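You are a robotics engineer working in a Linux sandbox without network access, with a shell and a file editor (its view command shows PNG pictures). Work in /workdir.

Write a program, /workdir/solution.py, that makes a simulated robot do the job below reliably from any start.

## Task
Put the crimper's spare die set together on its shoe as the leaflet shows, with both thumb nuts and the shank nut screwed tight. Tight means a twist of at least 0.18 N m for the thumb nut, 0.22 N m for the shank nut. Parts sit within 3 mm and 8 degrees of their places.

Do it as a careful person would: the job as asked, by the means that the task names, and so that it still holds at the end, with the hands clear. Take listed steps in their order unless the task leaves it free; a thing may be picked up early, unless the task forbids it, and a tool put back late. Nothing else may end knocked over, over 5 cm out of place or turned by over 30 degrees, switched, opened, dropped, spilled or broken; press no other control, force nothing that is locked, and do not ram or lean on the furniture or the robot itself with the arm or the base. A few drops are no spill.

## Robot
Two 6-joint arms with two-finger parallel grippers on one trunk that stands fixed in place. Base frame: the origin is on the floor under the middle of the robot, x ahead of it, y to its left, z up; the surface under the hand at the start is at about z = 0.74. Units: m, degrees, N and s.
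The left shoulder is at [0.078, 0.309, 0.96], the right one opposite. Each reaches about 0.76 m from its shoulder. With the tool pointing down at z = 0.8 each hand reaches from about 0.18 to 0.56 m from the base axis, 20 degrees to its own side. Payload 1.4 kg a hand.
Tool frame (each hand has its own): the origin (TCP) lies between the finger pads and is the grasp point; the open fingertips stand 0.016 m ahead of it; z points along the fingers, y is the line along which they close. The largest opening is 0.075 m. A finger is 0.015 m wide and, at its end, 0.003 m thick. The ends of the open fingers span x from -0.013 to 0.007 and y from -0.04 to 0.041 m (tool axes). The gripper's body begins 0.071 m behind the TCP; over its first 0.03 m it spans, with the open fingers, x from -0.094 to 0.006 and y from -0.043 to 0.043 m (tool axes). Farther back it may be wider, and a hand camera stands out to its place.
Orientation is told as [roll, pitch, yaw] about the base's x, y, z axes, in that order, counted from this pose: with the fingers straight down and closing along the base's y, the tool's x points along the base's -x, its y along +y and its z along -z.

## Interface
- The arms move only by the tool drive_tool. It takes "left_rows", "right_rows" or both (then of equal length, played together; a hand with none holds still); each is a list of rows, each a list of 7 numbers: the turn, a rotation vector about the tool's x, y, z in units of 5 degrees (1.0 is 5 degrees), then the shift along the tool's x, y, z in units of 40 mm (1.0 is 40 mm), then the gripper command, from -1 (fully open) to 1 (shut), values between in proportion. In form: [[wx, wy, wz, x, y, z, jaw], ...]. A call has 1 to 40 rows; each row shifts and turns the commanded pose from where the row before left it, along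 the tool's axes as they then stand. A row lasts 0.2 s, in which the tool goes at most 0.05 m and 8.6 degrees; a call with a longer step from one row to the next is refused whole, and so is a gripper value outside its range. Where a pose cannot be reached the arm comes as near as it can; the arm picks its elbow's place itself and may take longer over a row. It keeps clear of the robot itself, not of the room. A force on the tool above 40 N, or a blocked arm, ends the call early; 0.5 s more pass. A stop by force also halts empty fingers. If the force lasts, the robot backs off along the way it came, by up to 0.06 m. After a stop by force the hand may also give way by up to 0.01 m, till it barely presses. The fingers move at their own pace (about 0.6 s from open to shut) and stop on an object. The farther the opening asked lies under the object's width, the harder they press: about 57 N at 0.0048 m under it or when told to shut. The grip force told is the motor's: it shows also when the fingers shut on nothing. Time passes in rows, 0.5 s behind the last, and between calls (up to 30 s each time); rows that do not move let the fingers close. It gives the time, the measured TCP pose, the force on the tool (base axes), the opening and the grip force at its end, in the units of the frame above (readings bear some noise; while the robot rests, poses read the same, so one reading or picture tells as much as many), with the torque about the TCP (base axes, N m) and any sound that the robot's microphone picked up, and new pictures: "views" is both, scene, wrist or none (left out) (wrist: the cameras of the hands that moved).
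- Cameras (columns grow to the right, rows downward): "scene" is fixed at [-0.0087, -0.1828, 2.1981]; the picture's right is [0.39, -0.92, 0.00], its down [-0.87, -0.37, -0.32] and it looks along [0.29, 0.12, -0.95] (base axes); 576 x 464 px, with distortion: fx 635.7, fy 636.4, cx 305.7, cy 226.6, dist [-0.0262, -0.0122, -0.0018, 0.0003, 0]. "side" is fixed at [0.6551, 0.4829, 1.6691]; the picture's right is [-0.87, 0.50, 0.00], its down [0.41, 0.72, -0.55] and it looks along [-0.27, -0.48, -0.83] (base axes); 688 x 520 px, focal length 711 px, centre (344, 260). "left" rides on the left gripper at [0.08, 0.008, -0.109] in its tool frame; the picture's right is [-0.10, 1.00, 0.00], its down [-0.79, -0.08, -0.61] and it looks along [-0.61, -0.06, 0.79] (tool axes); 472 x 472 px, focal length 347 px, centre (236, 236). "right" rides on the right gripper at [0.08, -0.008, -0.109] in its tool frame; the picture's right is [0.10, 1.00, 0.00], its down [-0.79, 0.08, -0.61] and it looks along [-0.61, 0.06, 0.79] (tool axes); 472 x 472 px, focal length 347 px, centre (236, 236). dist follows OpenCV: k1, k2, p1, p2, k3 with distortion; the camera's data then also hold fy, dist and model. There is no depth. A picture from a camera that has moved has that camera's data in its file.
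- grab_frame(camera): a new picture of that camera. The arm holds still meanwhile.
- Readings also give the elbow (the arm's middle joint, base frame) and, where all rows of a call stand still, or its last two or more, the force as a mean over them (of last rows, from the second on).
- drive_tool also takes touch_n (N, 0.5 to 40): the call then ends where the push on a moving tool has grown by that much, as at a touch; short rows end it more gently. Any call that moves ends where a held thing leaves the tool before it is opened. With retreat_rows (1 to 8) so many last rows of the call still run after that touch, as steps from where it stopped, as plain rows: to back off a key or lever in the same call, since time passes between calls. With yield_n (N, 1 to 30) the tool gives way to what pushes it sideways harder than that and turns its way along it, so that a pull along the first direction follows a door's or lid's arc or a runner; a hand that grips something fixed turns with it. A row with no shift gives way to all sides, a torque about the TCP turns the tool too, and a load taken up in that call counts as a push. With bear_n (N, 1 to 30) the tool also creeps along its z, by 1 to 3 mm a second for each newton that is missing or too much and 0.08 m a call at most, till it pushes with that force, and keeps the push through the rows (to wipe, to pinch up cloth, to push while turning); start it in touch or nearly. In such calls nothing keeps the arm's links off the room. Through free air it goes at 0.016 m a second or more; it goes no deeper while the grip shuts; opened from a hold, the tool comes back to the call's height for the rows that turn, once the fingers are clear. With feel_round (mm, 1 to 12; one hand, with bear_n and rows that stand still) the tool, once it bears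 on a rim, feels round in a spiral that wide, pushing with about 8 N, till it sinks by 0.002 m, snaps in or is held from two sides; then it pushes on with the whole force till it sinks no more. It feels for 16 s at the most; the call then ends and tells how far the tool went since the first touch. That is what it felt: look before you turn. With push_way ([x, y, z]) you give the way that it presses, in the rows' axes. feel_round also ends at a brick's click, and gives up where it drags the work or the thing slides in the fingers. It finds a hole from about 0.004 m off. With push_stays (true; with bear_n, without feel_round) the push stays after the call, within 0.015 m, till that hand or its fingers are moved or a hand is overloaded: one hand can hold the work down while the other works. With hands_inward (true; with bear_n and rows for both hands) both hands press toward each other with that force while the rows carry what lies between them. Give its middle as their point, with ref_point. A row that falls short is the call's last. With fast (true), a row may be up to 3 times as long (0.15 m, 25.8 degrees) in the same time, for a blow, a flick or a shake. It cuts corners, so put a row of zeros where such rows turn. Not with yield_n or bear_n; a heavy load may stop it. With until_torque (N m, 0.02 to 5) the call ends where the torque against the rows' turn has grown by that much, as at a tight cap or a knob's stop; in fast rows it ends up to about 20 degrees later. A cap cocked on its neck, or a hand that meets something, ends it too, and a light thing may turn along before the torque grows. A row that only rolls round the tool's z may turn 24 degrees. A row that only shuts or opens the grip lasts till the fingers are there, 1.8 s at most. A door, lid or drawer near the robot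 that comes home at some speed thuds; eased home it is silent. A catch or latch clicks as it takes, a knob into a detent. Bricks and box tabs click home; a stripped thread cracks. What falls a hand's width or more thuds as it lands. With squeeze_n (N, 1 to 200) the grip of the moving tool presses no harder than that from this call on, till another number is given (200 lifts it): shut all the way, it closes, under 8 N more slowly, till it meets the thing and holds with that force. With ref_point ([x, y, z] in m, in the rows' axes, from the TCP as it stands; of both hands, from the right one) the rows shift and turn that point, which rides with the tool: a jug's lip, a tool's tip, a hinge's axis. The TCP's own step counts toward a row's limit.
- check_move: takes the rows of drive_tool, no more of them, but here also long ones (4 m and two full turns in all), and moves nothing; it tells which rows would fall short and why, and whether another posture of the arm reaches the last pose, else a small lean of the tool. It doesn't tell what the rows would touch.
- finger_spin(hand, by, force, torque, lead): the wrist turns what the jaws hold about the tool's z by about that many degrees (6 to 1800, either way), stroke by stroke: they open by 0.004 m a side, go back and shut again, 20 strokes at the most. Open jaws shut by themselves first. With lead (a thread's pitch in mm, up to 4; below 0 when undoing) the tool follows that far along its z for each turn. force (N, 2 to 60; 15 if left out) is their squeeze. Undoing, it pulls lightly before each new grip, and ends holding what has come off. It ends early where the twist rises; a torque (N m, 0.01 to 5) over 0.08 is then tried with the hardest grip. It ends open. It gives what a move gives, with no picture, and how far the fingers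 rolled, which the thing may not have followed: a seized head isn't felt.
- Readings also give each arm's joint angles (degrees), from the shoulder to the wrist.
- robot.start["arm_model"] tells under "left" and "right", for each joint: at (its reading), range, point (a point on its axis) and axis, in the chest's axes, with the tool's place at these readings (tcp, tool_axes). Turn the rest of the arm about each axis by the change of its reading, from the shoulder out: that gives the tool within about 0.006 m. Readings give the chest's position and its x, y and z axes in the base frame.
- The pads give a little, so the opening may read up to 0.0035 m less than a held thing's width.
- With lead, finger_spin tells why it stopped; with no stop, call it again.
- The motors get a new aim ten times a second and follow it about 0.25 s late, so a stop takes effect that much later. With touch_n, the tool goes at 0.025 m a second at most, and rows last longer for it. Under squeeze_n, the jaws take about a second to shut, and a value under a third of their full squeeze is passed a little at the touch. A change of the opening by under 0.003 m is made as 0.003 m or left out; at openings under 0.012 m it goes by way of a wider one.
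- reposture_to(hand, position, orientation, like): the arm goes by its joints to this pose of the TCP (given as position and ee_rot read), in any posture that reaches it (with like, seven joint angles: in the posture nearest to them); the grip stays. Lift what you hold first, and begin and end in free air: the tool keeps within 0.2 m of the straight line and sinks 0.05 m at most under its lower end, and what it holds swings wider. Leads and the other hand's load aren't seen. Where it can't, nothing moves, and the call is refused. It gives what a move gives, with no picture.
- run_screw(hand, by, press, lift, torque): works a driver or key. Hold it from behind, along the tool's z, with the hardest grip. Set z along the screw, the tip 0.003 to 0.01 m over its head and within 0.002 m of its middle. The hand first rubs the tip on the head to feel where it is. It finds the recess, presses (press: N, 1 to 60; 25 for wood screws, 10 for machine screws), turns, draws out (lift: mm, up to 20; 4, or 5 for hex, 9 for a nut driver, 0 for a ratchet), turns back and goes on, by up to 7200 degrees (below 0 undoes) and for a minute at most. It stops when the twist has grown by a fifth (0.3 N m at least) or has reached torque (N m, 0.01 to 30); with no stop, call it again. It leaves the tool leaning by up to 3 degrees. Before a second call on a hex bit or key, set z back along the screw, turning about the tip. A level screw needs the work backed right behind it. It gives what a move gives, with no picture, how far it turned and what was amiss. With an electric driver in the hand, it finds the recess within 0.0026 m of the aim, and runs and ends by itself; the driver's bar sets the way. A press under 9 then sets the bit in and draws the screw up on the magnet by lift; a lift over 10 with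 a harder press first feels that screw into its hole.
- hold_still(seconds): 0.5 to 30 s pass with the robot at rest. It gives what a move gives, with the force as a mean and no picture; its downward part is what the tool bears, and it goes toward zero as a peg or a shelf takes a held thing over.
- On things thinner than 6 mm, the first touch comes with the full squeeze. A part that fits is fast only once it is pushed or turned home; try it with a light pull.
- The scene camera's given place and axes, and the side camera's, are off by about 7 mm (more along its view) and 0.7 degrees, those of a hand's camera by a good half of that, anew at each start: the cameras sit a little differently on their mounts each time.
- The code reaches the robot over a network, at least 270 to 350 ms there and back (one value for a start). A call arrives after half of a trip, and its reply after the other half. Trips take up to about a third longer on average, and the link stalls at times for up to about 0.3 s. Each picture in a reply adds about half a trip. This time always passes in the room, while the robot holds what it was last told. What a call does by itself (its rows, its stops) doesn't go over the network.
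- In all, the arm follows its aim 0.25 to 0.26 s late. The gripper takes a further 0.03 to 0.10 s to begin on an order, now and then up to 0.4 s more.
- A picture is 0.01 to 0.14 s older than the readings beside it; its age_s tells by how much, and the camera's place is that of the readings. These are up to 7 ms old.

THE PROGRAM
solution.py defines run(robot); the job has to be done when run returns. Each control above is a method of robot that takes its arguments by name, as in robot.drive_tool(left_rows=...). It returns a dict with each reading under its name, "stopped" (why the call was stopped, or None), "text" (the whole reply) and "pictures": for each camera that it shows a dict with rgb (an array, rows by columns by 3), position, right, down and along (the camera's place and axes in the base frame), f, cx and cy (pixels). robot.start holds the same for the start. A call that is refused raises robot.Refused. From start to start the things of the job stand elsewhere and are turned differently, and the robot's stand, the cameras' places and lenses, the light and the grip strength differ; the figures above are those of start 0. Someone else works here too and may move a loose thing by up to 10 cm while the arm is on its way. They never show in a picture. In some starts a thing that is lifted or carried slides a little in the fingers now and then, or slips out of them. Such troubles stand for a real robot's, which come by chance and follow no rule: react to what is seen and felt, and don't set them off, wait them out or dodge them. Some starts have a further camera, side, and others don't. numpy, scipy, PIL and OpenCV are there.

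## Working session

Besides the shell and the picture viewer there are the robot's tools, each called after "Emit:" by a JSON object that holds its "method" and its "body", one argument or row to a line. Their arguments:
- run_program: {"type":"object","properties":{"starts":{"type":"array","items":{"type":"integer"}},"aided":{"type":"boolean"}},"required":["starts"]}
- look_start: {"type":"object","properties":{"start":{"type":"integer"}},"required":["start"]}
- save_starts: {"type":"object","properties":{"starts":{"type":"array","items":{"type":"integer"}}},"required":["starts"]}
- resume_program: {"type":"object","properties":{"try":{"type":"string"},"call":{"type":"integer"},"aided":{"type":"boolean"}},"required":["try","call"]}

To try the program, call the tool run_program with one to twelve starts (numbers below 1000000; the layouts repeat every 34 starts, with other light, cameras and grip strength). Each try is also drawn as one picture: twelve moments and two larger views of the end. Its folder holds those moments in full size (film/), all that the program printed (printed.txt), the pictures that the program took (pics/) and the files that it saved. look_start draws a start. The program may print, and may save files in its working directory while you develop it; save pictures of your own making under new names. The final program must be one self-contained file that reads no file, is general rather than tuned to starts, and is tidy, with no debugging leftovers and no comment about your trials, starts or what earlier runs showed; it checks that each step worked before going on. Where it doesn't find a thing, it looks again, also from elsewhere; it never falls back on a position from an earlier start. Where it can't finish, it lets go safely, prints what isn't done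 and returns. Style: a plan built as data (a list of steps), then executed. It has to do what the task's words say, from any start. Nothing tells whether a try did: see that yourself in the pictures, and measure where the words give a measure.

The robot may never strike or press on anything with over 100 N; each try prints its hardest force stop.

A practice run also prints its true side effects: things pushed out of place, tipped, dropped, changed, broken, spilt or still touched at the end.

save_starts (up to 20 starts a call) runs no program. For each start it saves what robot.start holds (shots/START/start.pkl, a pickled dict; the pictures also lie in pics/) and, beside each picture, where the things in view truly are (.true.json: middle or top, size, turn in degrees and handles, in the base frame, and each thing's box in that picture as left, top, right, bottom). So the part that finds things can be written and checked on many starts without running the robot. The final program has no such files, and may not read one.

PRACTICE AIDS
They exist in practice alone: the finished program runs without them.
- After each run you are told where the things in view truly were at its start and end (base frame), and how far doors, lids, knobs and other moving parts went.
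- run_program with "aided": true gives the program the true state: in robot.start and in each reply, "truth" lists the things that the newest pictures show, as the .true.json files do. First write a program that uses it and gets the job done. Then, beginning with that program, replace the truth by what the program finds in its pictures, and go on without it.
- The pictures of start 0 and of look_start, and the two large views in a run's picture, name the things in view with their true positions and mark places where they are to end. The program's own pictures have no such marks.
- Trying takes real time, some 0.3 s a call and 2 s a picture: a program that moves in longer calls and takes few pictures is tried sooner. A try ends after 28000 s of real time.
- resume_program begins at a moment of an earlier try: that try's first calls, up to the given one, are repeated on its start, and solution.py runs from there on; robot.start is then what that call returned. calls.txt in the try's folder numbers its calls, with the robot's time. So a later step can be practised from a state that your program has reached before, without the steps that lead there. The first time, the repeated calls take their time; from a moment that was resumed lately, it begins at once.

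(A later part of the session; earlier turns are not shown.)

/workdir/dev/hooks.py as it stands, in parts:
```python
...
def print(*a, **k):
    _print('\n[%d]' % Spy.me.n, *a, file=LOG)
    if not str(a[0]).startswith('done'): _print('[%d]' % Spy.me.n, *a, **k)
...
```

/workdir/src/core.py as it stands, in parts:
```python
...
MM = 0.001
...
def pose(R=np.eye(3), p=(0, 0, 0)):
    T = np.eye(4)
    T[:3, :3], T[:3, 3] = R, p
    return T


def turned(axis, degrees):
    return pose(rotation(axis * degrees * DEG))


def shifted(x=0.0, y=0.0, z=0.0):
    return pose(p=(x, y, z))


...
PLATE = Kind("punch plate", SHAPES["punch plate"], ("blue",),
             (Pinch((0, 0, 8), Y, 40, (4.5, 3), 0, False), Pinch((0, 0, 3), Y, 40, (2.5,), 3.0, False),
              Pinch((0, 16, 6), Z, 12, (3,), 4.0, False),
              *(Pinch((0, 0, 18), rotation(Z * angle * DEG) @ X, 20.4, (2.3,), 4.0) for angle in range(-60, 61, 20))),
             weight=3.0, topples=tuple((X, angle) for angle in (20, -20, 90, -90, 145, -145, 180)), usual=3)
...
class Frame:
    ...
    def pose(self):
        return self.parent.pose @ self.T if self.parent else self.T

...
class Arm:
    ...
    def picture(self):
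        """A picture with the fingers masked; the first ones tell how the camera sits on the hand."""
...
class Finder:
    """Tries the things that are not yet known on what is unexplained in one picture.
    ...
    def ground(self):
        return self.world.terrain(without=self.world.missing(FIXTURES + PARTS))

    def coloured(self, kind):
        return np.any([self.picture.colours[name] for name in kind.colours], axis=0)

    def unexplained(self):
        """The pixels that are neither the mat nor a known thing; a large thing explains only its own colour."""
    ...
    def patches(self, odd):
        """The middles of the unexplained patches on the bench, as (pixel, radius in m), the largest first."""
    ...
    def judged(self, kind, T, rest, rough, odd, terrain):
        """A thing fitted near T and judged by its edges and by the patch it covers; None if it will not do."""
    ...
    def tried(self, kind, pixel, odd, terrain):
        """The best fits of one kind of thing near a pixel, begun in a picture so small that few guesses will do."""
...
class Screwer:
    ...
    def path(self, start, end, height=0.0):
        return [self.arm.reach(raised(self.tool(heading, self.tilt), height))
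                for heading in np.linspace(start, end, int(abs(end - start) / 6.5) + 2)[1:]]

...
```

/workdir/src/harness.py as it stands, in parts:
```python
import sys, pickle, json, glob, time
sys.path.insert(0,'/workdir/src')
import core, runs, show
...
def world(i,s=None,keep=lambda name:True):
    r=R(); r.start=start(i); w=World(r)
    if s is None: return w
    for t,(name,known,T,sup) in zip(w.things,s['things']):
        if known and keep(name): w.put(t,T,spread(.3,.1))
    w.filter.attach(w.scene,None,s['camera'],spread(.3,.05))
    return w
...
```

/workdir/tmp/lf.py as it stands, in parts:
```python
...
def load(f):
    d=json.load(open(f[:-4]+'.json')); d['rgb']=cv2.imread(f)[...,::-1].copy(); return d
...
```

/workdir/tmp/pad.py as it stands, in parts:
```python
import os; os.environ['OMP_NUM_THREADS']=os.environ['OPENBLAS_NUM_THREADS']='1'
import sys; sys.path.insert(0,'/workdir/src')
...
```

View /workdir/tmp/m.png

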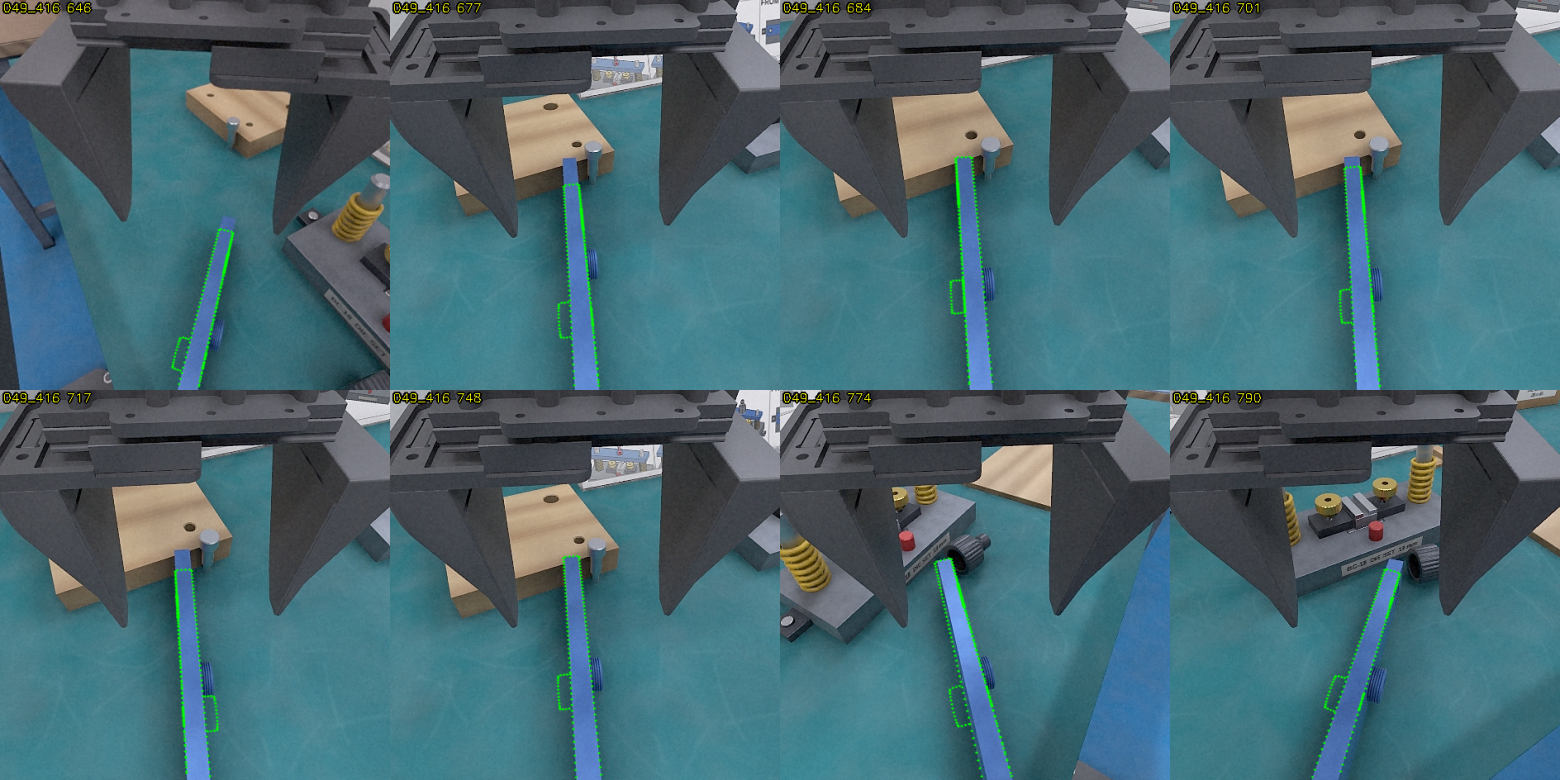

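```bash
cd /workdir && cat parts/30_pictures.py | sed -n 1,230p; grep -n "punch plate" -A6 parts/20_shapes.py
```

```text
# ------------------------------------------------------------------ pictures

def halve(image):
    even = image[:image.shape[0] // 2 * 2, :image.shape[1] // 2 * 2].astype(np.float32)
    return cv2.resize(even, None, fx=0.5, fy=0.5, interpolation=cv2.INTER_AREA)


@dataclass
class Match:
    """A shape fitted to a picture: its pose before the camera and what the edges tell about it."""
    T: np.ndarray
    information: np.ndarray = field(default_factory=lambda: np.zeros((6, 6)))
    pull: np.ndarray = field(default_factory=lambda: np.zeros(6))
    support: float = 0.0
    count: int = 0


class Picture:
    """One picture.  All poses here are in its camera's frame."""

    EDGE_NOISE, EDGE_BIAS = 0.7, 0.3
    MAT = np.array([-0.77, 0.06])
    TINTS = (("mat", (-0.7, 0.05)), ("grey", (-0.05, 0.06)), ("blue", (-0.45, 0.55)), ("blue", (-0.8, 0.38)),
             ("red", (0.9, 0.0)), ("wood", (0.2, -0.26)), ("yellow", (0.1, -0.62)), ("yellow", (0.3, -1.2)))

    def __init__(self, shot):
        self.rgb = shot["rgb"]
        self.image = cv2.GaussianBlur(self.rgb.astype(np.float32), (0, 0), 0.6)
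        self.focal = np.array([shot["f"], shot.get("fy", shot["f"])])
        self.centre = np.array([shot["cx"], shot["cy"]]) - 0.5
        self.distortion = np.array(shot.get("dist", np.zeros(5)), float)
        self.free = np.ones(self.rgb.shape[:2], bool)

    @cached_property
    def halved(self):
        (f, fy), (cx, cy) = self.focal / 2, (self.centre + 0.5) / 2
        picture = Picture(dict(rgb=halve(self.rgb), f=f, fy=fy, cx=cx, cy=cy, dist=self.distortion))
        picture.free = halve(self.free) > 0.9
        return picture

    def suited(self, shape, T):
        """This picture, made so coarse that the knurls or coils of a shape at T do not pass for its edges."""
        distance = max(length(apply(T, shape.corners.mean(axis=0))), 0.1)
        return self.halved.suited(shape, T) if shape.roughness * MM * self.focal[0] > 1.4 * distance else self

    @cached_property
    def tint(self):
        """How much redder and bluer than green each pixel is, less the colour cast that shows on the mat."""
        level = np.log(cv2.GaussianBlur(self.rgb.astype(np.float32), (0, 0), 0.8) + 6)
        tint = level[..., ::2] - level[..., 1:2]
        some, mat = tint[::4, ::4].reshape(-1, 2), self.MAT
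        for _ in range(5):
            mat = np.median([*some[np.linalg.norm(some - mat, axis=1) < 0.25], *[self.MAT] * 200], axis=0)
        return tint - 0.9 * (mat - self.MAT)

    @cached_property
    def colours(self):
        """A mask for each colour."""
        nearest = np.linalg.norm(self.tint[:, :, None] - np.array([tint for _, tint in self.TINTS]), axis=3).argmin(axis=2)
        names = np.array([name for name, _ in self.TINTS])
        return {name: (names == name)[nearest] for name in set(names)}

    def _distorted(self, flat):
        k1, k2, p1, p2, k3 = self.distortion
        x, y = flat[..., 0], flat[..., 1]
        r = np.minimum(x * x + y * y, 1)
        gain = 1 + r * (k1 + r * (k2 + r * k3))
        return np.stack([x * gain + 2 * p1 * x * y + p2 * (r + 2 * x * x),
                         y * gain + 2 * p2 * x * y + p1 * (r + 2 * y * y)], axis=-1)

    def project(self, points):
        flat = points[..., :2] / np.maximum(points[..., 2:], 0.005)
        return (self._distorted(flat) if self.distortion.any() else flat) * self.focal + self.centre

    def ray(self, pixel):
        flat = (np.asarray(pixel) - self.centre) / self.focal
        return np.r_[2 * flat - self._distorted(flat), 1]

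    def shows(self, pixels, border=3):
        rows, columns = self.free.shape
        u, v = np.round(pixels).astype(int).T
        inside = (u >= border) & (u < columns - border) & (v >= border) & (v < rows - border)
        return inside & self.free[np.clip(v, 0, rows - 1), np.clip(u, 0, columns - 1)]

    def silhouette(self, shape, T, grown=0):
        mask = np.zeros(self.free.shape, np.uint8)
        for solid in shape.solids:
            corners = apply(T, solid.corners)
            if corners[:, 2].max() > 0.02:
                pixels = np.clip(self.project(corners), -4000, 4000)
                cv2.fillConvexPoly(mask, cv2.convexHull(np.round(pixels * 4).astype(np.int32)), 1, shift=2)
        if grown:
            disc = cv2.getStructuringElement(cv2.MORPH_ELLIPSE, (2 * abs(grown) + 1,) * 2)
            mask = cv2.dilate(mask, disc) if grown > 0 else cv2.erode(mask, disc)
        return mask > 0

    def _traced(self, outline, T):
        """Places, pixels and pixel normals of an outline's points, and which of them can be used."""
        points = apply(T, outline[:, :3])
        pixels = self.project(points)
        along = self.project(points + outline[:, 3:6] @ T[:3, :3].T * 1e-4) - pixels
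        size = np.linalg.norm(along, axis=1) + 1e-12
        usable = self.shows(pixels) & (points[:, 2] > 0.02) & (size * points[:, 2] > 0.25e-4 * self.focal[0])
        return points, pixels, np.c_[-along[:, 1], along[:, 0]] / size[:, None], usable

    def visible(self, shape, T, others=()):
        outline = shape.outline(invert(T)[:3, 3])
        outline = outline[self._traced(outline, T)[3]]
        for other, U in others:
            back = invert(U)
            outline = outline[~other.hides(back[:3, 3], apply(back @ T, outline[:, :3]), -0.3 * MM)]
        return outline

    def drawn(self, shape, T):
        """The pixels along a shape's edges."""
        outline, mask = self.visible(shape, T), np.zeros(self.free.shape, np.uint8)
        ends = outline[:, None, :3] + outline[:, None, 3:6] * [[-0.5], [0.5]] * shape.spacing * MM
        cv2.polylines(mask, list(np.round(self.project(apply(T, ends))).astype(np.int32)), False, 1, 3)
        return mask > 0

    def framed(self, shape, T):
        """The share of a shape's outline that is neither outside the picture nor behind the fingers."""
        points = apply(T, shape.outline(invert(T)[:3, 3])[:, :3])
        return np.mean(self.shows(self.project(points)) & (points[:, 2] > 0.02)) if len(points) else 0.0

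    def _nearest_edges(self, pixels, normals, blur):
        """Distance along each normal to the likeliest edge, and how clear and how parallel that edge is."""
        offsets = np.arange(-int(2 * blur + 2), int(2 * blur + 2) + 0.1, 0.5)
        lines = pixels[:, None] + offsets[:, None] * normals[:, None]
        along = 1.2 * np.c_[normals[:, 1], -normals[:, 0]][:, None]
        left, middle, right = (cv2.remap(self.image, (lines + k * along).astype(np.float32), None, cv2.INTER_CUBIC,
                                         borderMode=cv2.BORDER_REPLICATE) for k in (-1, 0, 1))
        profile = (left + middle + right) / 3
        slope = np.linalg.norm(profile[:, 2:] - profile[:, :-2], axis=2)
        before, here, after = slope[:, :-2], slope[:, 1:-1], slope[:, 2:]
        worth = ((here >= before) & (here > after)) * here / (here + 12) * np.exp(-0.5 * (offsets[2:-2] / blur) ** 2)
        best = np.arange(len(pixels)), worth.argmax(axis=1)
        a, b, c = before[best], here[best], after[best]
        fraction = np.clip(0.25 * (a - c) / np.minimum(a - 2 * b + c, -1e-6), -0.25, 0.25)
        grain = 6 + 0.15 * profile[:, 2:-2][best].mean(axis=1)
        askew = 0.5 * ((left - right)[:, 2:-2][best] ** 2).sum(axis=1)
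        return offsets[2:-2][best[1]] + fraction, (worth[best] > 0) * b * b / (b * b + grain + askew)

    def fit(self, shape, expected, covariance, others=(), start=None, blurs=(3, 2, 2, 1.2, 1, 1)):
        """Pull the shape onto the picture's edges, held back by what was expected."""
        T = expected if start is None else start
        stiffness = np.linalg.inv(covariance + spread(0.01, 0.01))
        for turn, blur in enumerate(blurs):
            if turn % 3 == 0:
                outline = self.visible(shape, T, others)
                if len(outline) < 10:
                    return Match(T)
                members = outline[:, 6, None] == np.unique(outline[:, 6])
            points, pixels, normals, usable = self._traced(outline, T)
            offsets, trust = self._nearest_edges(pixels, normals, blur)
            scaled = normals * self.focal
            push = np.c_[scaled, -(scaled * points[:, :2]).sum(axis=1) / points[:, 2]] / points[:, 2:]
            J = np.c_[push, np.cross(points - T[:3, 3], push), offsets]
            back, step = stiffness @ gap(expected, T), np.zeros(6)
            for _ in range(3):
                misses = offsets - J[:, :6] @ step
                weights = trust * usable / (1 + (misses / (0.6 * blur)) ** 2) ** 2 / self.EDGE_NOISE ** 2
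                weighted = J * weights[:, None]
                shared = members.T @ weighted
                normal = J.T @ weighted - shared.T @ (shared / (weights @ members + self.EDGE_BIAS ** -2)[:, None])
                step = np.linalg.solve(normal[:6, :6] + stiffness, normal[:6, 6] + back)
            T = nudge(T, step)
        support = np.mean(trust * np.exp(-0.5 * ((offsets - J[:, :6] @ step) / 0.7) ** 2)) / shape.clarity
        return Match(T, normal[:6, :6], normal[:6, 6] - normal[:6, :6] @ step, support, len(outline))

    @cached_property
    def edge_maps(self):
        """For eight directions, how clearly each pixel lies on an edge across that direction."""
        gx, gy = (cv2.Sobel(self.image, -1, *order) / 8 for order in ((1, 0), (0, 1)))
        xx, xy, yy = (gx * gx).sum(axis=2), (gx * gy).sum(axis=2), (gy * gy).sum(axis=2)
        power = xx + yy + 1e-6
        strength = np.sqrt(power) / (np.sqrt(power) + 6) * self.free
        maps = []
        for angle in np.arange(8) * np.pi / 8:
            c, s = np.cos(angle), np.sin(angle)
            share = (c * c * xx + 2 * c * s * xy + s * s * yy) / power
            maps.append(cv2.GaussianBlur((strength * (share ** 4 - 0.25)).astype(np.float32), (0, 0), 1.3))
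        return maps

    def slide(self, shape, T, reach, others=(), reward=None):
        """Slide the shape over the picture by up to reach pixels; gives the best agreement and its pose.

        Its edges count, and if reward is given, also what that map holds for the pixels it covers.
        """
        outline = self.visible(shape, T, others)
        if len(outline) < 10:
            return 0.0, T
        points, pixels, normals, _ = self._traced(outline, T)
        directions = np.round(np.arctan2(normals[:, 1], normals[:, 0]) * 8 / np.pi) % 8
        marks = list(dict.fromkeys(map(tuple, np.c_[np.round(pixels) - reach, directions].astype(int).tolist())))
        some, size = marks[::1 + len(marks) // 120], 2 * reach + 1
        total = np.zeros((size, size), np.float32)
        for u, v, direction in some:
            patch = self.edge_maps[direction][max(v, 0):v + size, max(u, 0):u + size]
            total[max(-v, 0):, max(-u, 0):][:patch.shape[0], :patch.shape[1]] += patch
        total *= len(marks) ** 0.5 / len(some)
        cover = self.silhouette(shape, T).astype(np.uint8) if reward is not None else None
        if cover is not None and cover.any():
            u, v, width, height = cv2.boundingRect(cover)
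            total += cv2.matchTemplate(np.pad(reward, reach)[v:v + height + 2 * reach, u:u + width + 2 * reach],
                                       cover[v:v + height, u:u + width].astype(np.float32), cv2.TM_CCORR)
        moved = np.array(np.unravel_index(total.argmax(), total.shape))[::-1] - reach
        old = points.mean(axis=0)
        new = old + np.r_[moved / self.focal * old[2], 0]
        return total.max(), pose(rotation(np.cross(old, new) / length(old) / length(new))) @ T

    def locate(self, shape, expected, covariance, others=()):
        """Fit the shape, trying it in many poses first where it is only roughly known."""
        distance = max(expected[2, 3], 0.08)
        reach = 3 * np.sqrt(np.linalg.eigvalsh(covariance[:2, :2])[-1]) * self.focal[0] / distance
        size = np.abs(shape.samples[:, :3]).max() * self.focal[0] / distance
        warp = size * (np.sqrt(np.trace(covariance[3:, 3:])) + np.sqrt(covariance[2, 2]) / distance)
        starts = [expected]
        if reach > 4 or warp > 3:
            steps = CHANCE.multivariate_normal(np.zeros(6), covariance, int(min(40, 2 * warp)))
            steps[:, :2] = steps[:, 2:3] * expected[:2, 3] / distance
            tried = [self.slide(shape, nudge(expected, step), int(min(reach + 2, 100)), others)
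                     for step in [np.zeros(6), *steps]]
            starts += [T for _, T in sorted(tried, key=lambda entry: -entry[0])[:3]]
        matches = [self.fit(shape, expected, covariance, others, start) for start in starts]
        return max(matches, key=lambda match: match.support * match.count ** 0.5)
211:    "punch plate": plate_shape(),
212-    "punch": Shape(1.2, 0.82).lathe((2.8, 0), (2.8, 10)).lathe((2.8, 10), (4.9, 14), (4.9, 37))
213-                       .lathe((8, 37), (8, 46.2), (7.2, 47)),
214-    "shank nut": Shape(1.5, 0.86).lathe((15.8, 0), (17, 1.3), (17, 21), (15, 23)).lathe((7.9, 23), (7.9, 42), (7, 43))
215-                           .ring(12.8, 0),
216-}
```

```bash
cd /workdir && cat > tmp/fl.py <<'E'
import os; os.environ['OMP_NUM_THREADS']=os.environ['OPENBLAS_NUM_THREADS']='1'
import sys; sys.path.insert(0,'/workdir/src')
from harness import *
cv2.setNumThreads(1)
run=sys.argv[1]; S=runs.load(run)
for n in map(int,sys.argv[2].split(',')):
    s=S[max(k for k in S if k<=n and S[k]['side']!='scene')]; p=runs.picture(s); w=world(int(run.split('_')[1]),s); f=Finder(w,p,w.scene,1)
    for t,seated in zip(w.things,s['seated']):
        t.seat=seated or None
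        if t.kind is PLATE: t.known=False
    odd,terrain=f.unexplained(),f.ground()
    print('==',n)
    for pixel,radius in f.patches(odd)[:4]:
        if not f.coloured(PLATE)[pixel[1],pixel[0]]: continue
        print(' patch',pixel,round(radius*1000,1))
        for find in f.tried(PLATE,pixel,odd,terrain):
            if find and find.trust>.45:
                T=f.camera.pose@find.match.T
                print('   %.1f %.2f/%.2f'%(find.score,find.trust,find.match.support),np.round(T[:3,3],3),np.round(T[:3,2],2))
                U=T@shifted(z=12*MM)@turned(X,180)
                g=f.judged(PLATE,U,4,p.halved,odd,terrain)
                if g:
                    T=f.camera.pose@g.match.T
                    print('      flipped %.1f %.2f/%.2f'%(g.score,g.trust,g.match.support),np.round(T[:3,3],3),np.round(T[:3,2],2))
E
timeout 500 python tmp/fl.py 049_416 646,677,684,717,748,774
```

```text
== 646
 patch [220  69] 14.1
   241.2 0.70/0.75 [ 0.261 -0.015  0.766] [ 0.7  -0.72 -0.03]
      flipped 371.2 0.77/0.84 [ 0.27  -0.021  0.762] [-0.7   0.71  0.07]
   289.0 0.71/0.80 [ 0.26  -0.032  0.761] [-0.7   0.72  0.02]
      flipped 300.1 0.71/0.80 [ 0.252 -0.023  0.759] [ 0.7  -0.72 -0.02]
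 patch [243   3] 9.9
 patch [217 111] 8.8
   325.6 0.79/0.83 [ 0.263 -0.013  0.765] [ 0.7  -0.72 -0.03]
      flipped 365.7 0.77/0.85 [ 0.269 -0.022  0.761] [-0.7   0.71  0.08]
   390.9 0.79/0.86 [ 0.272 -0.019  0.761] [-0.7   0.71  0.08]
      flipped 442.4 0.85/0.89 [ 0.266 -0.008  0.76 ] [ 0.7  -0.71 -0.08]
 patch [210 140] 8.7
   441.1 0.85/0.89 [ 0.265 -0.009  0.76 ] [ 0.7  -0.71 -0.08]
      flipped 391.9 0.79/0.87 [ 0.273 -0.018  0.76 ] [-0.7   0.71  0.08]
   129.2 0.45/0.53 [ 0.267 -0.026  0.775] [-0.7   0.71  0.05]
      flipped 263.0 0.74/0.79 [ 0.262 -0.013  0.766] [ 0.7  -0.72 -0.03]
   201.3 0.60/0.65 [ 0.259 -0.015  0.773] [ 0.7  -0.71 -0.07]
      flipped 281.6 0.69/0.78 [ 0.261 -0.031  0.763] [-0.7   0.72  0.02]
== 677
 patch [238 150] 12.8
   346.4 0.72/0.80 [0.308 0.222 0.76 ] [0.28 0.96 0.02]
   242.4 0.62/0.67 [0.305 0.223 0.78 ] [0.28 0.96 0.02]
      flipped 222.9 0.71/0.79 [0.302 0.236 0.76 ] [-0.28 -0.96 -0.01]
   210.2 0.58/0.63 [0.32  0.23  0.766] [-0.28 -0.96  0.06]
      flipped 409.9 0.79/0.87 [0.317 0.218 0.76 ] [ 0.28  0.96 -0.05]
   356.3 0.77/0.85 [0.298 0.224 0.76 ] [ 0.28  0.96 -0.05]
      flipped 370.0 0.77/0.85 [0.302 0.235 0.759] [-0.28 -0.96  0.05]
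 patch [234  12] 9.6
   256.0 0.71/0.80 [0.272 0.244 0.758] [-0.28 -0.96  0.05]
 patch [237  52] 9.1
   199.9 0.72/0.80 [0.273 0.232 0.759] [0.28 0.96 0.02]
 patch [240  91] 8.5
   209.4 0.56/0.64 [0.29  0.238 0.761] [-0.28 -0.96  0.06]
   272.4 0.65/0.74 [0.287 0.228 0.759] [0.28 0.96 0.02]
      flipped 352.8 0.78/0.85 [0.3   0.237 0.759] [-0.28 -0.96 -0.02]
== 684
 patch [231 124] 12.3
 patch [229  13] 9.5
 patch [232  52] 9.0
   297.2 0.75/0.84 [0.292 0.239 0.758] [-0.28 -0.96 -0.01]
 patch [241 167] 8.3
   280.8 0.76/0.83 [0.331 0.215 0.761] [ 0.28  0.96 -0.05]
== 717
 patch [233 121] 12.8
 patch [231   0] 9.5
 patch [234  39] 9.0
   299.2 0.77/0.86 [0.288 0.228 0.759] [0.28 0.96 0.01]
   211.0 0.74/0.83 [0.291 0.24  0.757] [-0.28 -0.96 -0.01]
 patch [243 166] 8.3
== 748
 patch [234 125] 12.7
   373.6 0.75/0.82 [0.327 0.216 0.761] [0.27 0.96 0.01]
      flipped 464.9 0.84/0.88 [0.339 0.225 0.757] [-0.27 -0.96 -0.01]
 patch [231   0] 9.4
   175.3 0.63/0.71 [0.279 0.229 0.782] [0.27 0.96 0.01]
 patch [234  41] 9.0
 patch [245 170] 8.4
   270.5 0.75/0.81 [0.337 0.213 0.757] [ 0.27  0.96 -0.  ]
   423.6 0.80/0.87 [0.333 0.214 0.758] [0.27 0.96 0.01]
   266.5 0.62/0.68 [0.323 0.228 0.765] [-0.27 -0.96  0.05]
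== 774
 patch [233 125] 12.9
   336.0 0.77/0.83 [0.256 0.01  0.783] [ 0.71  0.69 -0.13]
      flipped 281.7 0.69/0.76 [0.26  0.021 0.777] [-0.71 -0.69  0.13]
   212.6 0.51/0.59 [0.264 0.    0.758] [0.72 0.7  0.01]
 patch [208   0] 10.7
 patch [220  49] 9.8
   189.1 0.67/0.76 [0.245 0.018 0.758] [ 0.72  0.69 -0.07]
   247.1 0.75/0.83 [0.235 0.034 0.782] [ 0.72  0.7  -0.05]
      flipped 233.9 0.69/0.79 [0.241 0.038 0.759] [-0.71 -0.69  0.13]
 patch [253 181] 9.1
   450.2 0.82/0.87 [ 0.28  -0.001  0.758] [-0.72 -0.7   0.06]
      flipped 435.7 0.79/0.87 [ 0.272 -0.01   0.758] [ 0.72  0.7  -0.06]
   232.2 0.65/0.72 [ 0.27  -0.007  0.76 ] [ 0.71  0.69 -0.08]
      flipped 459.5 0.80/0.86 [ 0.28  -0.003  0.757] [-0.71 -0.69  0.13]
   214.7 0.65/0.69 [0.276 0.008 0.782] [-0.71 -0.69  0.08]
      flipped 392.4 0.77/0.86 [ 0.263 -0.     0.758] [ 0.72  0.7  -0.06]
```

```bash
cd /workdir && cat parts/75_routes.py; cat parts/70_planner.py
```

```text
# ------------------------------------------------------------------ getting about

def load_points(arm):
    """The hand as it is now, with what it holds."""
    points = hand_at(max(arm.opening, arm.width))
    return np.vstack([points, apply(arm.held.T, arm.held.shape.points)]) if arm.held else points


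def route(arm, terrain, goal, margin, floor):
    """Joint angles that lead the arm to goal: straight up out of the things, across, and straight down."""
    points = load_points(arm)

    def room(q):
        return terrain.room(arm, q, points, floor)

    def climb(q):
        steps, start = [q], forward(arm.side, q)
        while room(steps[-1]) < margin and len(steps) < 10:
            higher = arm.solve(raised(start, 15 * len(steps)))
            if higher is None:
                break
            steps.append(higher)
        return steps

    def least_room(a, b):
        return min(room(q) for q in np.linspace(a, b, int(max(abs(b - a)) / (2 * DEG)) + 2))

    up, down = climb(arm.wanted), climb(goal)[::-1]
    a, b = up[-1], down[0]
    needed = min(margin * 0.6, room(a), room(b))
    detours = np.random.default_rng(0).normal(size=(150, 6)) * (12, 15, 15, 15, 0, 0) * DEG
    vias = [a + share * (b - a) + detour - np.array([0, 8, 0, 0, 0, 0]) * DEG
            for share, detour in zip(itertools.cycle((0.2, 0.5, 0.8)), detours)]
    vias = [via for via in vias if arm.solve(forward(arm.side, via)) is not None]
    if least_room(a, b) >= needed:
        return up[1:] + down
    for via in sorted(vias, key=lambda via: length((via - a)[:4]) + length((via - b)[:4])):
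        if room(via) >= needed and least_room(a, via) >= needed and least_room(via, b) >= needed:
            return up[1:] + [via] + down
    raise Trouble(f"no free way for the {arm.side} arm")


def viewpoint(terrain, target, arms, distances, margin, floor, avoid):
    """An arm and its joint angles from which its camera sees target well, unlike from the poses in avoid."""
    sight = np.array([-np.sin(19 * DEG), 0, np.cos(19 * DEG)])
    options = []
    for arm in arms:
        for turn, tilt, distance in itertools.product(range(-90, 91, 30), range(-15, 46, 10), distances):
            R = tool_axes(arm.bearing(target) + turn, tilt)
            T = pose(R, target - R @ (arm.camera.T[:3, 3] + distance * sight))
            q = arm.solve(T, 3)
            if q is not None:
                alike = sum(max(0.0, 1 - length(gap(T, U)[3:]) / (50 * DEG)) for U in avoid)
                cost = (tilt / 35) ** 2 + (turn / 90) ** 2 + 12 * distance + 0.3 * length(q - arm.wanted) + 4 * alike
                options.append((cost, arm, q, apply(T, arm.camera.T[:3, 3])))
    for _, arm, q, eye in sorted(options, key=lambda option: option[0]):
        line = np.linspace(target, eye, 60)
        line = line[np.linalg.norm(line - target, axis=1) > 0.035]
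        if terrain.room(arm, q, OPEN_HAND, floor) >= margin and terrain.clearance(line) >= 3:
            return arm, q
    raise Trouble("no place to look from")


# ------------------------------------------------------------------ planning

@dataclass(eq=False)
class Seat:
    """A place for a part: at T in the frame of a thing.

    The part is clear of everything entry mm above it and counts as in below sunk mm.  It may be let go
    at the heights in drops, and has to be centred to within play mm.
    """
    on: Thing
    T: np.ndarray
    entry: float = 0.0
    sunk: float = np.inf
    drops: tuple = (0,)
    play: float = 2.0

    @property
    def pose(self):
        return self.on.pose @ self.T


@dataclass
class Hold:
    """One way for an arm to have a part in its fingers at one place; turn is one of the part's symmetries."""
    cost: float
    arm: Arm
    grip: Grip
    turn: np.ndarray
    opening: float
    drop: float


class Planner:
    """Finds the cheapest series of picks and placings that takes a part to its seat."""

    CRAMPED = {2: 2.5, 3: 1.2, 5: 0.4, 8: 0.1}
    REGRIP, HOPELESS = 3.0, 5.0
    SPOTS = ((0.34, 0.0), (0.36, -0.22), (0.36, 0.22))

    def __init__(self, world, part, without=(), more=()):
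        self.world, self.part, self.kind = world, part, part.kind
        self.terrain = world.terrain([part, *without], more)

    @staticmethod
    def strain(arm, q):
        """What it costs to work near the end of a joint's range or with a straight elbow."""
        reading = arm.joints.reading_for(q)
        slack = np.minimum(reading - JOINT_LOW, JOINT_HIGH - reading) / DEG
        return (np.maximum(0, 1 - slack / (12, 12, 34, 10, 12, 15)) ** 2).sum() * 8

    def grazes(self, T, grip, hand):
        """Whether a hand on its way to a grip would touch the part itself, which lies at T."""
        far = (invert(T) @ backed(T @ grip.T, 5000))[:3, 3]
        return self.kind.shape.hides(far, apply(grip.T, hand), MM).any()

    def holds(self, T, gaps, rise, drops=(0,), care=1.0, grips=None, arms=None):
        """For each arm and grip, the best way to hold the part at T and to rise from there."""
        tries = {}
        for part, grip in itertools.product(self.kind.equivalents(T), grips or self.kind.grips):
            tool = part @ grip.T
            tilt = np.arctan2(-tool[2, 0], -tool[2, 2]) / DEG
            if -45 < tilt < 72 and abs(tool[2, 1]) < 0.8:
                for arm in arms or self.world.arms:
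                    q = arm.solve(tool, 3)
                    if q is not None and (doubt := self.world.misgiving(arm, tool)) < self.HOPELESS:
                        cost = care * ((tilt - 5) / 40) ** 2 + self.strain(arm, q) + 0.1 * q[5] ** 2 + grip.cost / 2
                        tries.setdefault((arm, grip), []).append((cost + doubt, part))
        holds = {}
        for (arm, grip), entries in tries.items():
            best = None
            for (cost, part), drop in itertools.product(sorted(entries, key=lambda entry: entry[0]), drops):
                cost += 0.1 * drop
                risen = None if best and cost >= best.cost else arm.solve(raised(part @ grip.T, rise), 3)
                if risen is None:
                    continue
                cost += 0.25 * self.strain(arm, risen)
                q = arm.solve(raised(part @ grip.T, drop))
                for spare in gaps if q is not None else ():
                    opening = (grip.pinch.width + 2 * spare) * MM
                    room = self.terrain.room(arm, q, hand_at(opening))
                    total = cost + self.CRAMPED.get(room, 0) + 0.2 * (gaps[0] - spare)
                    if room and (not best or total < best.cost) and (grips or not self.grazes(part, grip, hand_at(opening))):
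                        best = Hold(total, arm, grip, invert(T) @ part, opening, drop)
            if best:
                holds[arm, grip] = best
        return holds

    def picks(self, moved=np.eye(4)):
        return self.holds(moved @ self.part.pose, (9, 5.5, 3.5), 45)

    def placings(self, seat, **choice):
        return self.holds(seat.pose, (8, 5, 3), seat.entry + 30, seat.drops, 2 if seat.entry else 1, **choice)

    def free_seats(self, rests=()):
        """Poses in which the part could be laid down on free table, in one of rests or else as it lies best."""
        shoe = self.world.shoe.pose
        x, y = np.mgrid[-0.4:0.4:0.01, -0.17:0.05:0.01]
        points = apply(shoe, np.c_[x.ravel(), y.ravel(), np.zeros(x.size)])
        crowding = sum(self.terrain.height(points + offset * reach, 32) > TABLE + MM
                       for offset in BALL[BALL[:, 2] == 0] for reach in (0.005, 0.04, 0.07))
        for spot, rest in itertools.product(self.SPOTS, rests or self.kind.rests[:2 if self.kind.round else 1]):
            places = points[np.argsort(np.linalg.norm(points[:, :2] - spot, axis=1) + 0.02 * crowding)[:150]]
            for yaw in range(0, 360 if abs(rest[2, 2]) < 0.95 else 1 if self.kind.round else 180, 30):
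                skin = apply(turned(Z, yaw) @ rest, self.kind.shape.points)
                free = (place for place in places if self.terrain.height(skin + place, 12).max() < TABLE + MM)
                for place in itertools.islice(free, 1):
                    yield Seat(self.world.shoe, invert(shoe) @ shifted(*place) @ turned(Z, yaw) @ rest)

    def placing(self, arm, seat):
        """The seat and the hold for the part as it now sits in the fingers.

        If seat cannot be reached, that is free table, where the part comes down askew if there is no other way.
        """
        grips = [Grip(invert(self.part.T), arm.pinch, 0.0)]
        askew = [self.kind.grounded(tool_axes(-75, tilt) @ self.part.T[:3, :3]) for tilt in (10, 35)]
        for seats in ([seat] if seat else [], self.free_seats(), self.free_seats(askew)):
            options = [(each, hold) for each in seats for hold in self.placings(each, grips=grips, arms=[arm]).values()]
            if options:
                return min(options, key=lambda option: option[1].cost)
        raise Trouble(f"no place to put the {self.kind.name} down")

    def stops(self, picks, away):
        """The holds at free seats, away from the part; if no pick suits any, also with the part lying as it does now."""
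        stops = {}
        for rests in ((), [self.kind.grounded(self.part.pose[:3, :3])]):
            if not any(key in places for key in picks for places in stops.values()):
                stops |= {seat: self.placings(seat) for seat in self.free_seats(rests)
                          if length(gap(seat.pose, self.part.pose)[:2]) >= away}
        return stops

    def tumbles(self):
        """Free seats in which the part is turned as far toward upright as one grip allows, to settle as it will."""
        R = self.kind.equivalents(self.part.pose)[0][:3, :3]
        for axis, angle in itertools.product((Y,) if self.kind.round else (X, Y), (-80, -60, -40, 40, 60, 80)):
            U = R @ rotation(axis * angle * DEG)
            if U[2, 2] > R[2, 2] + 0.4:
                yield from self.free_seats([self.kind.grounded(U)])

    def first_transfer(self, goal):
        """The first pick of the best series to goal (to some other free place without one), and where it leads."""
        picks, last = self.picks(), self.placings(goal) if goal else {}
        queue, order = [], itertools.count()

        def extend(cost, picks, seat, places, first):
            keys = [key for key in picks if key in places]
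            if keys:
                key = min(keys, key=lambda key: picks[key].cost + places[key].cost)
                heapq.heappush(queue, (cost + picks[key].cost + places[key].cost, next(order), seat,
                                       first or (picks[key], seat)))

        extend(0.0, picks, goal, last, None)
        if queue and queue[0][0] < min(hold.cost for hold in picks.values()) + self.REGRIP + 1:
            return queue[0][3]
        hopeful = picks and (last or not goal)
        stops = self.stops(picks, 0.0 if goal else 0.08) if hopeful else {}
        for seat, places in stops.items():
            extend(self.REGRIP, picks, seat, places, None)
        while queue:
            cost, _, seat, first = heapq.heappop(queue)
            if seat is goal or not goal:
                return first
            if seat in stops:
                regrips = stops.pop(seat)
                extend(cost, regrips, goal, last, first)
                for other, places in stops.items():
                    extend(cost + self.REGRIP, regrips, other, places, first)
        for seat in self.tumbles() if hopeful else ():
            extend(-15 * seat.pose[2, 2], picks, seat, self.placings(seat), None)
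        if not queue:
            raise Blocked(f"no way to take the {self.kind.name} to its place")
        return queue[0][3]


class Shover(Planner):
    """Plans to push a part that no grip suits to where it has more room and is nearer to an arm."""

    SHUT_HAND, SHUT_TIP = hand_at(0.0), np.array([(x, y, FINGERTIP) for x in (-7, 7) for y in (-3, 3)]) * MM

    def __init__(self, world, part):
        super().__init__(world, part)
        self.points, self.crowded = apply(part.pose, part.shape.points), world.terrain()

    def slides(self):
        """The shifts that the part is free to make, each with what it costs; undoing the last push costs extra."""
        for angle, far in itertools.product(range(0, 360, 20), (0.012, 0.025, 0.05, 0.08)):
            shift = rotation(Z * angle * DEG) @ X * far
            swept, end = np.vstack([self.points + shift * share for share in (0.6, 0.8, 1)]), self.points + shift
            if (self.terrain.height(swept, 2) < swept[:, 2] + 4 * MM).all():
                near = sum(self.terrain.height(end, margin).max() > end[:, 2].min() + 4 * MM for margin in Terrain.MARGINS)
                out = min(length((end.mean(axis=0) - base)[:2]) for base in ARM_BASE.values())
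                awkward = 80 * max(out - 0.48, 0.28 - end[:, 0].min(), 0)
                yield near + awkward + 6 * (shift @ self.part.pushed < 0) - 30 * far + CHANCE.random(), shift

    def pushes(self, shift):
        """Holds with the shut fingers behind the part's middle or about its rear end, each with its push."""
        way = shift / length(shift)
        rear, aside = (self.points @ way).min(), np.cross(Z, way) * 5 * MM
        end = self.points[self.points @ way < rear + 6 * MM].mean(axis=0)
        for extra, aim in ((0, self.points.mean(axis=0)), (1, end), (2, end + aside), (2, end - aside)):
            aim = np.r_[(aim + way * (rear - aim @ way))[:2], self.points[:, 2].min() + 4.5 * MM]
            for arm, turn, tilt, roll, back in itertools.product(self.world.arms, (-40, 0, 40), (5, 25, 37, 50),
                                                                 (0, -90, 90), (0.008, 0.013, 0.02)):
                R = tool_axes(arm.bearing(aim) + turn, tilt) @ rotation(Z * roll * DEG)
                tip = self.SHUT_TIP @ R.T
                touch = pose(R, aim - np.r_[tip[:, :2].mean(axis=0), tip[:, 2].min()])
                tools = [shifted(*step) @ touch for step in np.linspace(-way * back, shift - way * 5 * MM, 6)]
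                qs = [arm.solve(tool, 3) for tool in (*tools, raised(tools[0], 45))]
                room = all(q is not None for q in qs) and self.crowded.room(arm, qs[0], self.SHUT_HAND)
                if room and all(self.terrain.room(arm, q, self.SHUT_HAND) for q in qs[1:]):
                    cost = extra + self.CRAMPED.get(room, 0) + tilt / 40 + self.strain(arm, qs[0])
                    grip = Grip(invert(self.part.pose) @ tools[0], None, 0.0)
                    yield Hold(cost, arm, grip, np.eye(4), 0.0, 0), gap(tools[-1], tools[0])[:3]

    def best(self):
        options = []
        for cost, shift in sorted(self.slides(), key=lambda slide: slide[0]):
            pushes = list(self.pushes(shift)) if all(cost < option[0] for option in options) else []
            if pushes and not self.picks(shifted(*shift)):
                cost += 5
            options += [(cost + hold.cost, hold, push) for hold, push in pushes]
        if not options:
            raise Blocked(f"the {self.kind.name} can be neither taken nor pushed")
        return min(options, key=lambda option: option[0])[1:]


class Turner(Planner):
    """Plans to turn the plate over: lifted by one end it pivots in the fingers, and is laid down the other way."""

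    BY_ITS_END = replace(PLATE, pinches=(Pinch((83, 0, 6), Y, 40, (4, 2), 0, False),))
    SPAN, LIFT = 0.168, 70 * DEG

    def swing(self, T):
        """A hold on the plate at T, and the joint angles that lead straight up and over its other end; or None."""
        grips = [grip for grip in self.BY_ITS_END.grips if abs(grip.T[2, 2]) > 0.9]
        for hold in sorted(self.holds(T, (9, 5.5), 45, grips=grips).values(), key=lambda hold: hold.cost):
            U, path = T @ hold.turn, []
            end, way = apply(U, np.array(hold.grip.pinch.centre) * MM), -U[:3, 0] * (1, 1, 0)
            level = pose(rotation(np.cross(U[:3, 1], U[:3, 1] * (1, 1, 0)))) @ shifted(*-end) @ U @ hold.grip.T
            for angle in np.linspace(15, 178, 18) * DEG:
                place = end + way * self.SPAN * max(0, np.cos(self.LIFT) - np.cos(angle))
                path.append(hold.arm.solve(shifted(*place[:2], TABLE + 8 * MM + self.SPAN * np.sin(angle)) @ level, 3))
            landing = apply(U, PLATE.shape.points) + way * self.SPAN * np.cos(self.LIFT)
            if (self.terrain.height(landing, 12).max() < TABLE + 9 * MM
                    and all(q is not None and self.terrain.room(hold.arm, q, hand_at(hold.opening)) > 3 for q in path)):
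                return hold, path
        return None

    def roomy_seat(self):
        """The free seat at which the plate, still upside down, is most easily swung over; or None."""
        swings = {seat: self.swing(seat.pose) for seat in self.free_seats(PLATE.rests[-1:]) if self.placings(seat)}
        return min(filter(swings.get, swings), key=lambda seat: swings[seat][0].cost - 20 * seat.pose[0, 3], default=None)


def in_the_way(world, part, goal, staying):
    """A loose part, not one of staying, that has to be moved before part can get to goal."""
    ends = [part.middle, goal.pose[:3, 3]] if goal else [part.middle]
    others = sorted((other for other in world.loose() if other not in staying),
                    key=lambda other: min(length(other.middle - end) for end in ends))
    for count, other in enumerate(others, 1):
        with suppress(Blocked):
            Planner(world, part, without=others[:count]).first_transfer(goal)
            return other
    return None


def walled_in(world, part, ghosts):
    """Whether a part would be much harder to pick up with the ghosts of other parts in their places."""
    def cost(more):
        return min((hold.cost for hold in Planner(world, part, world.loose(), more).picks().values()), default=99)

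    later = cost(ghosts)
    return later > 3 and later > cost(()) + 2
```

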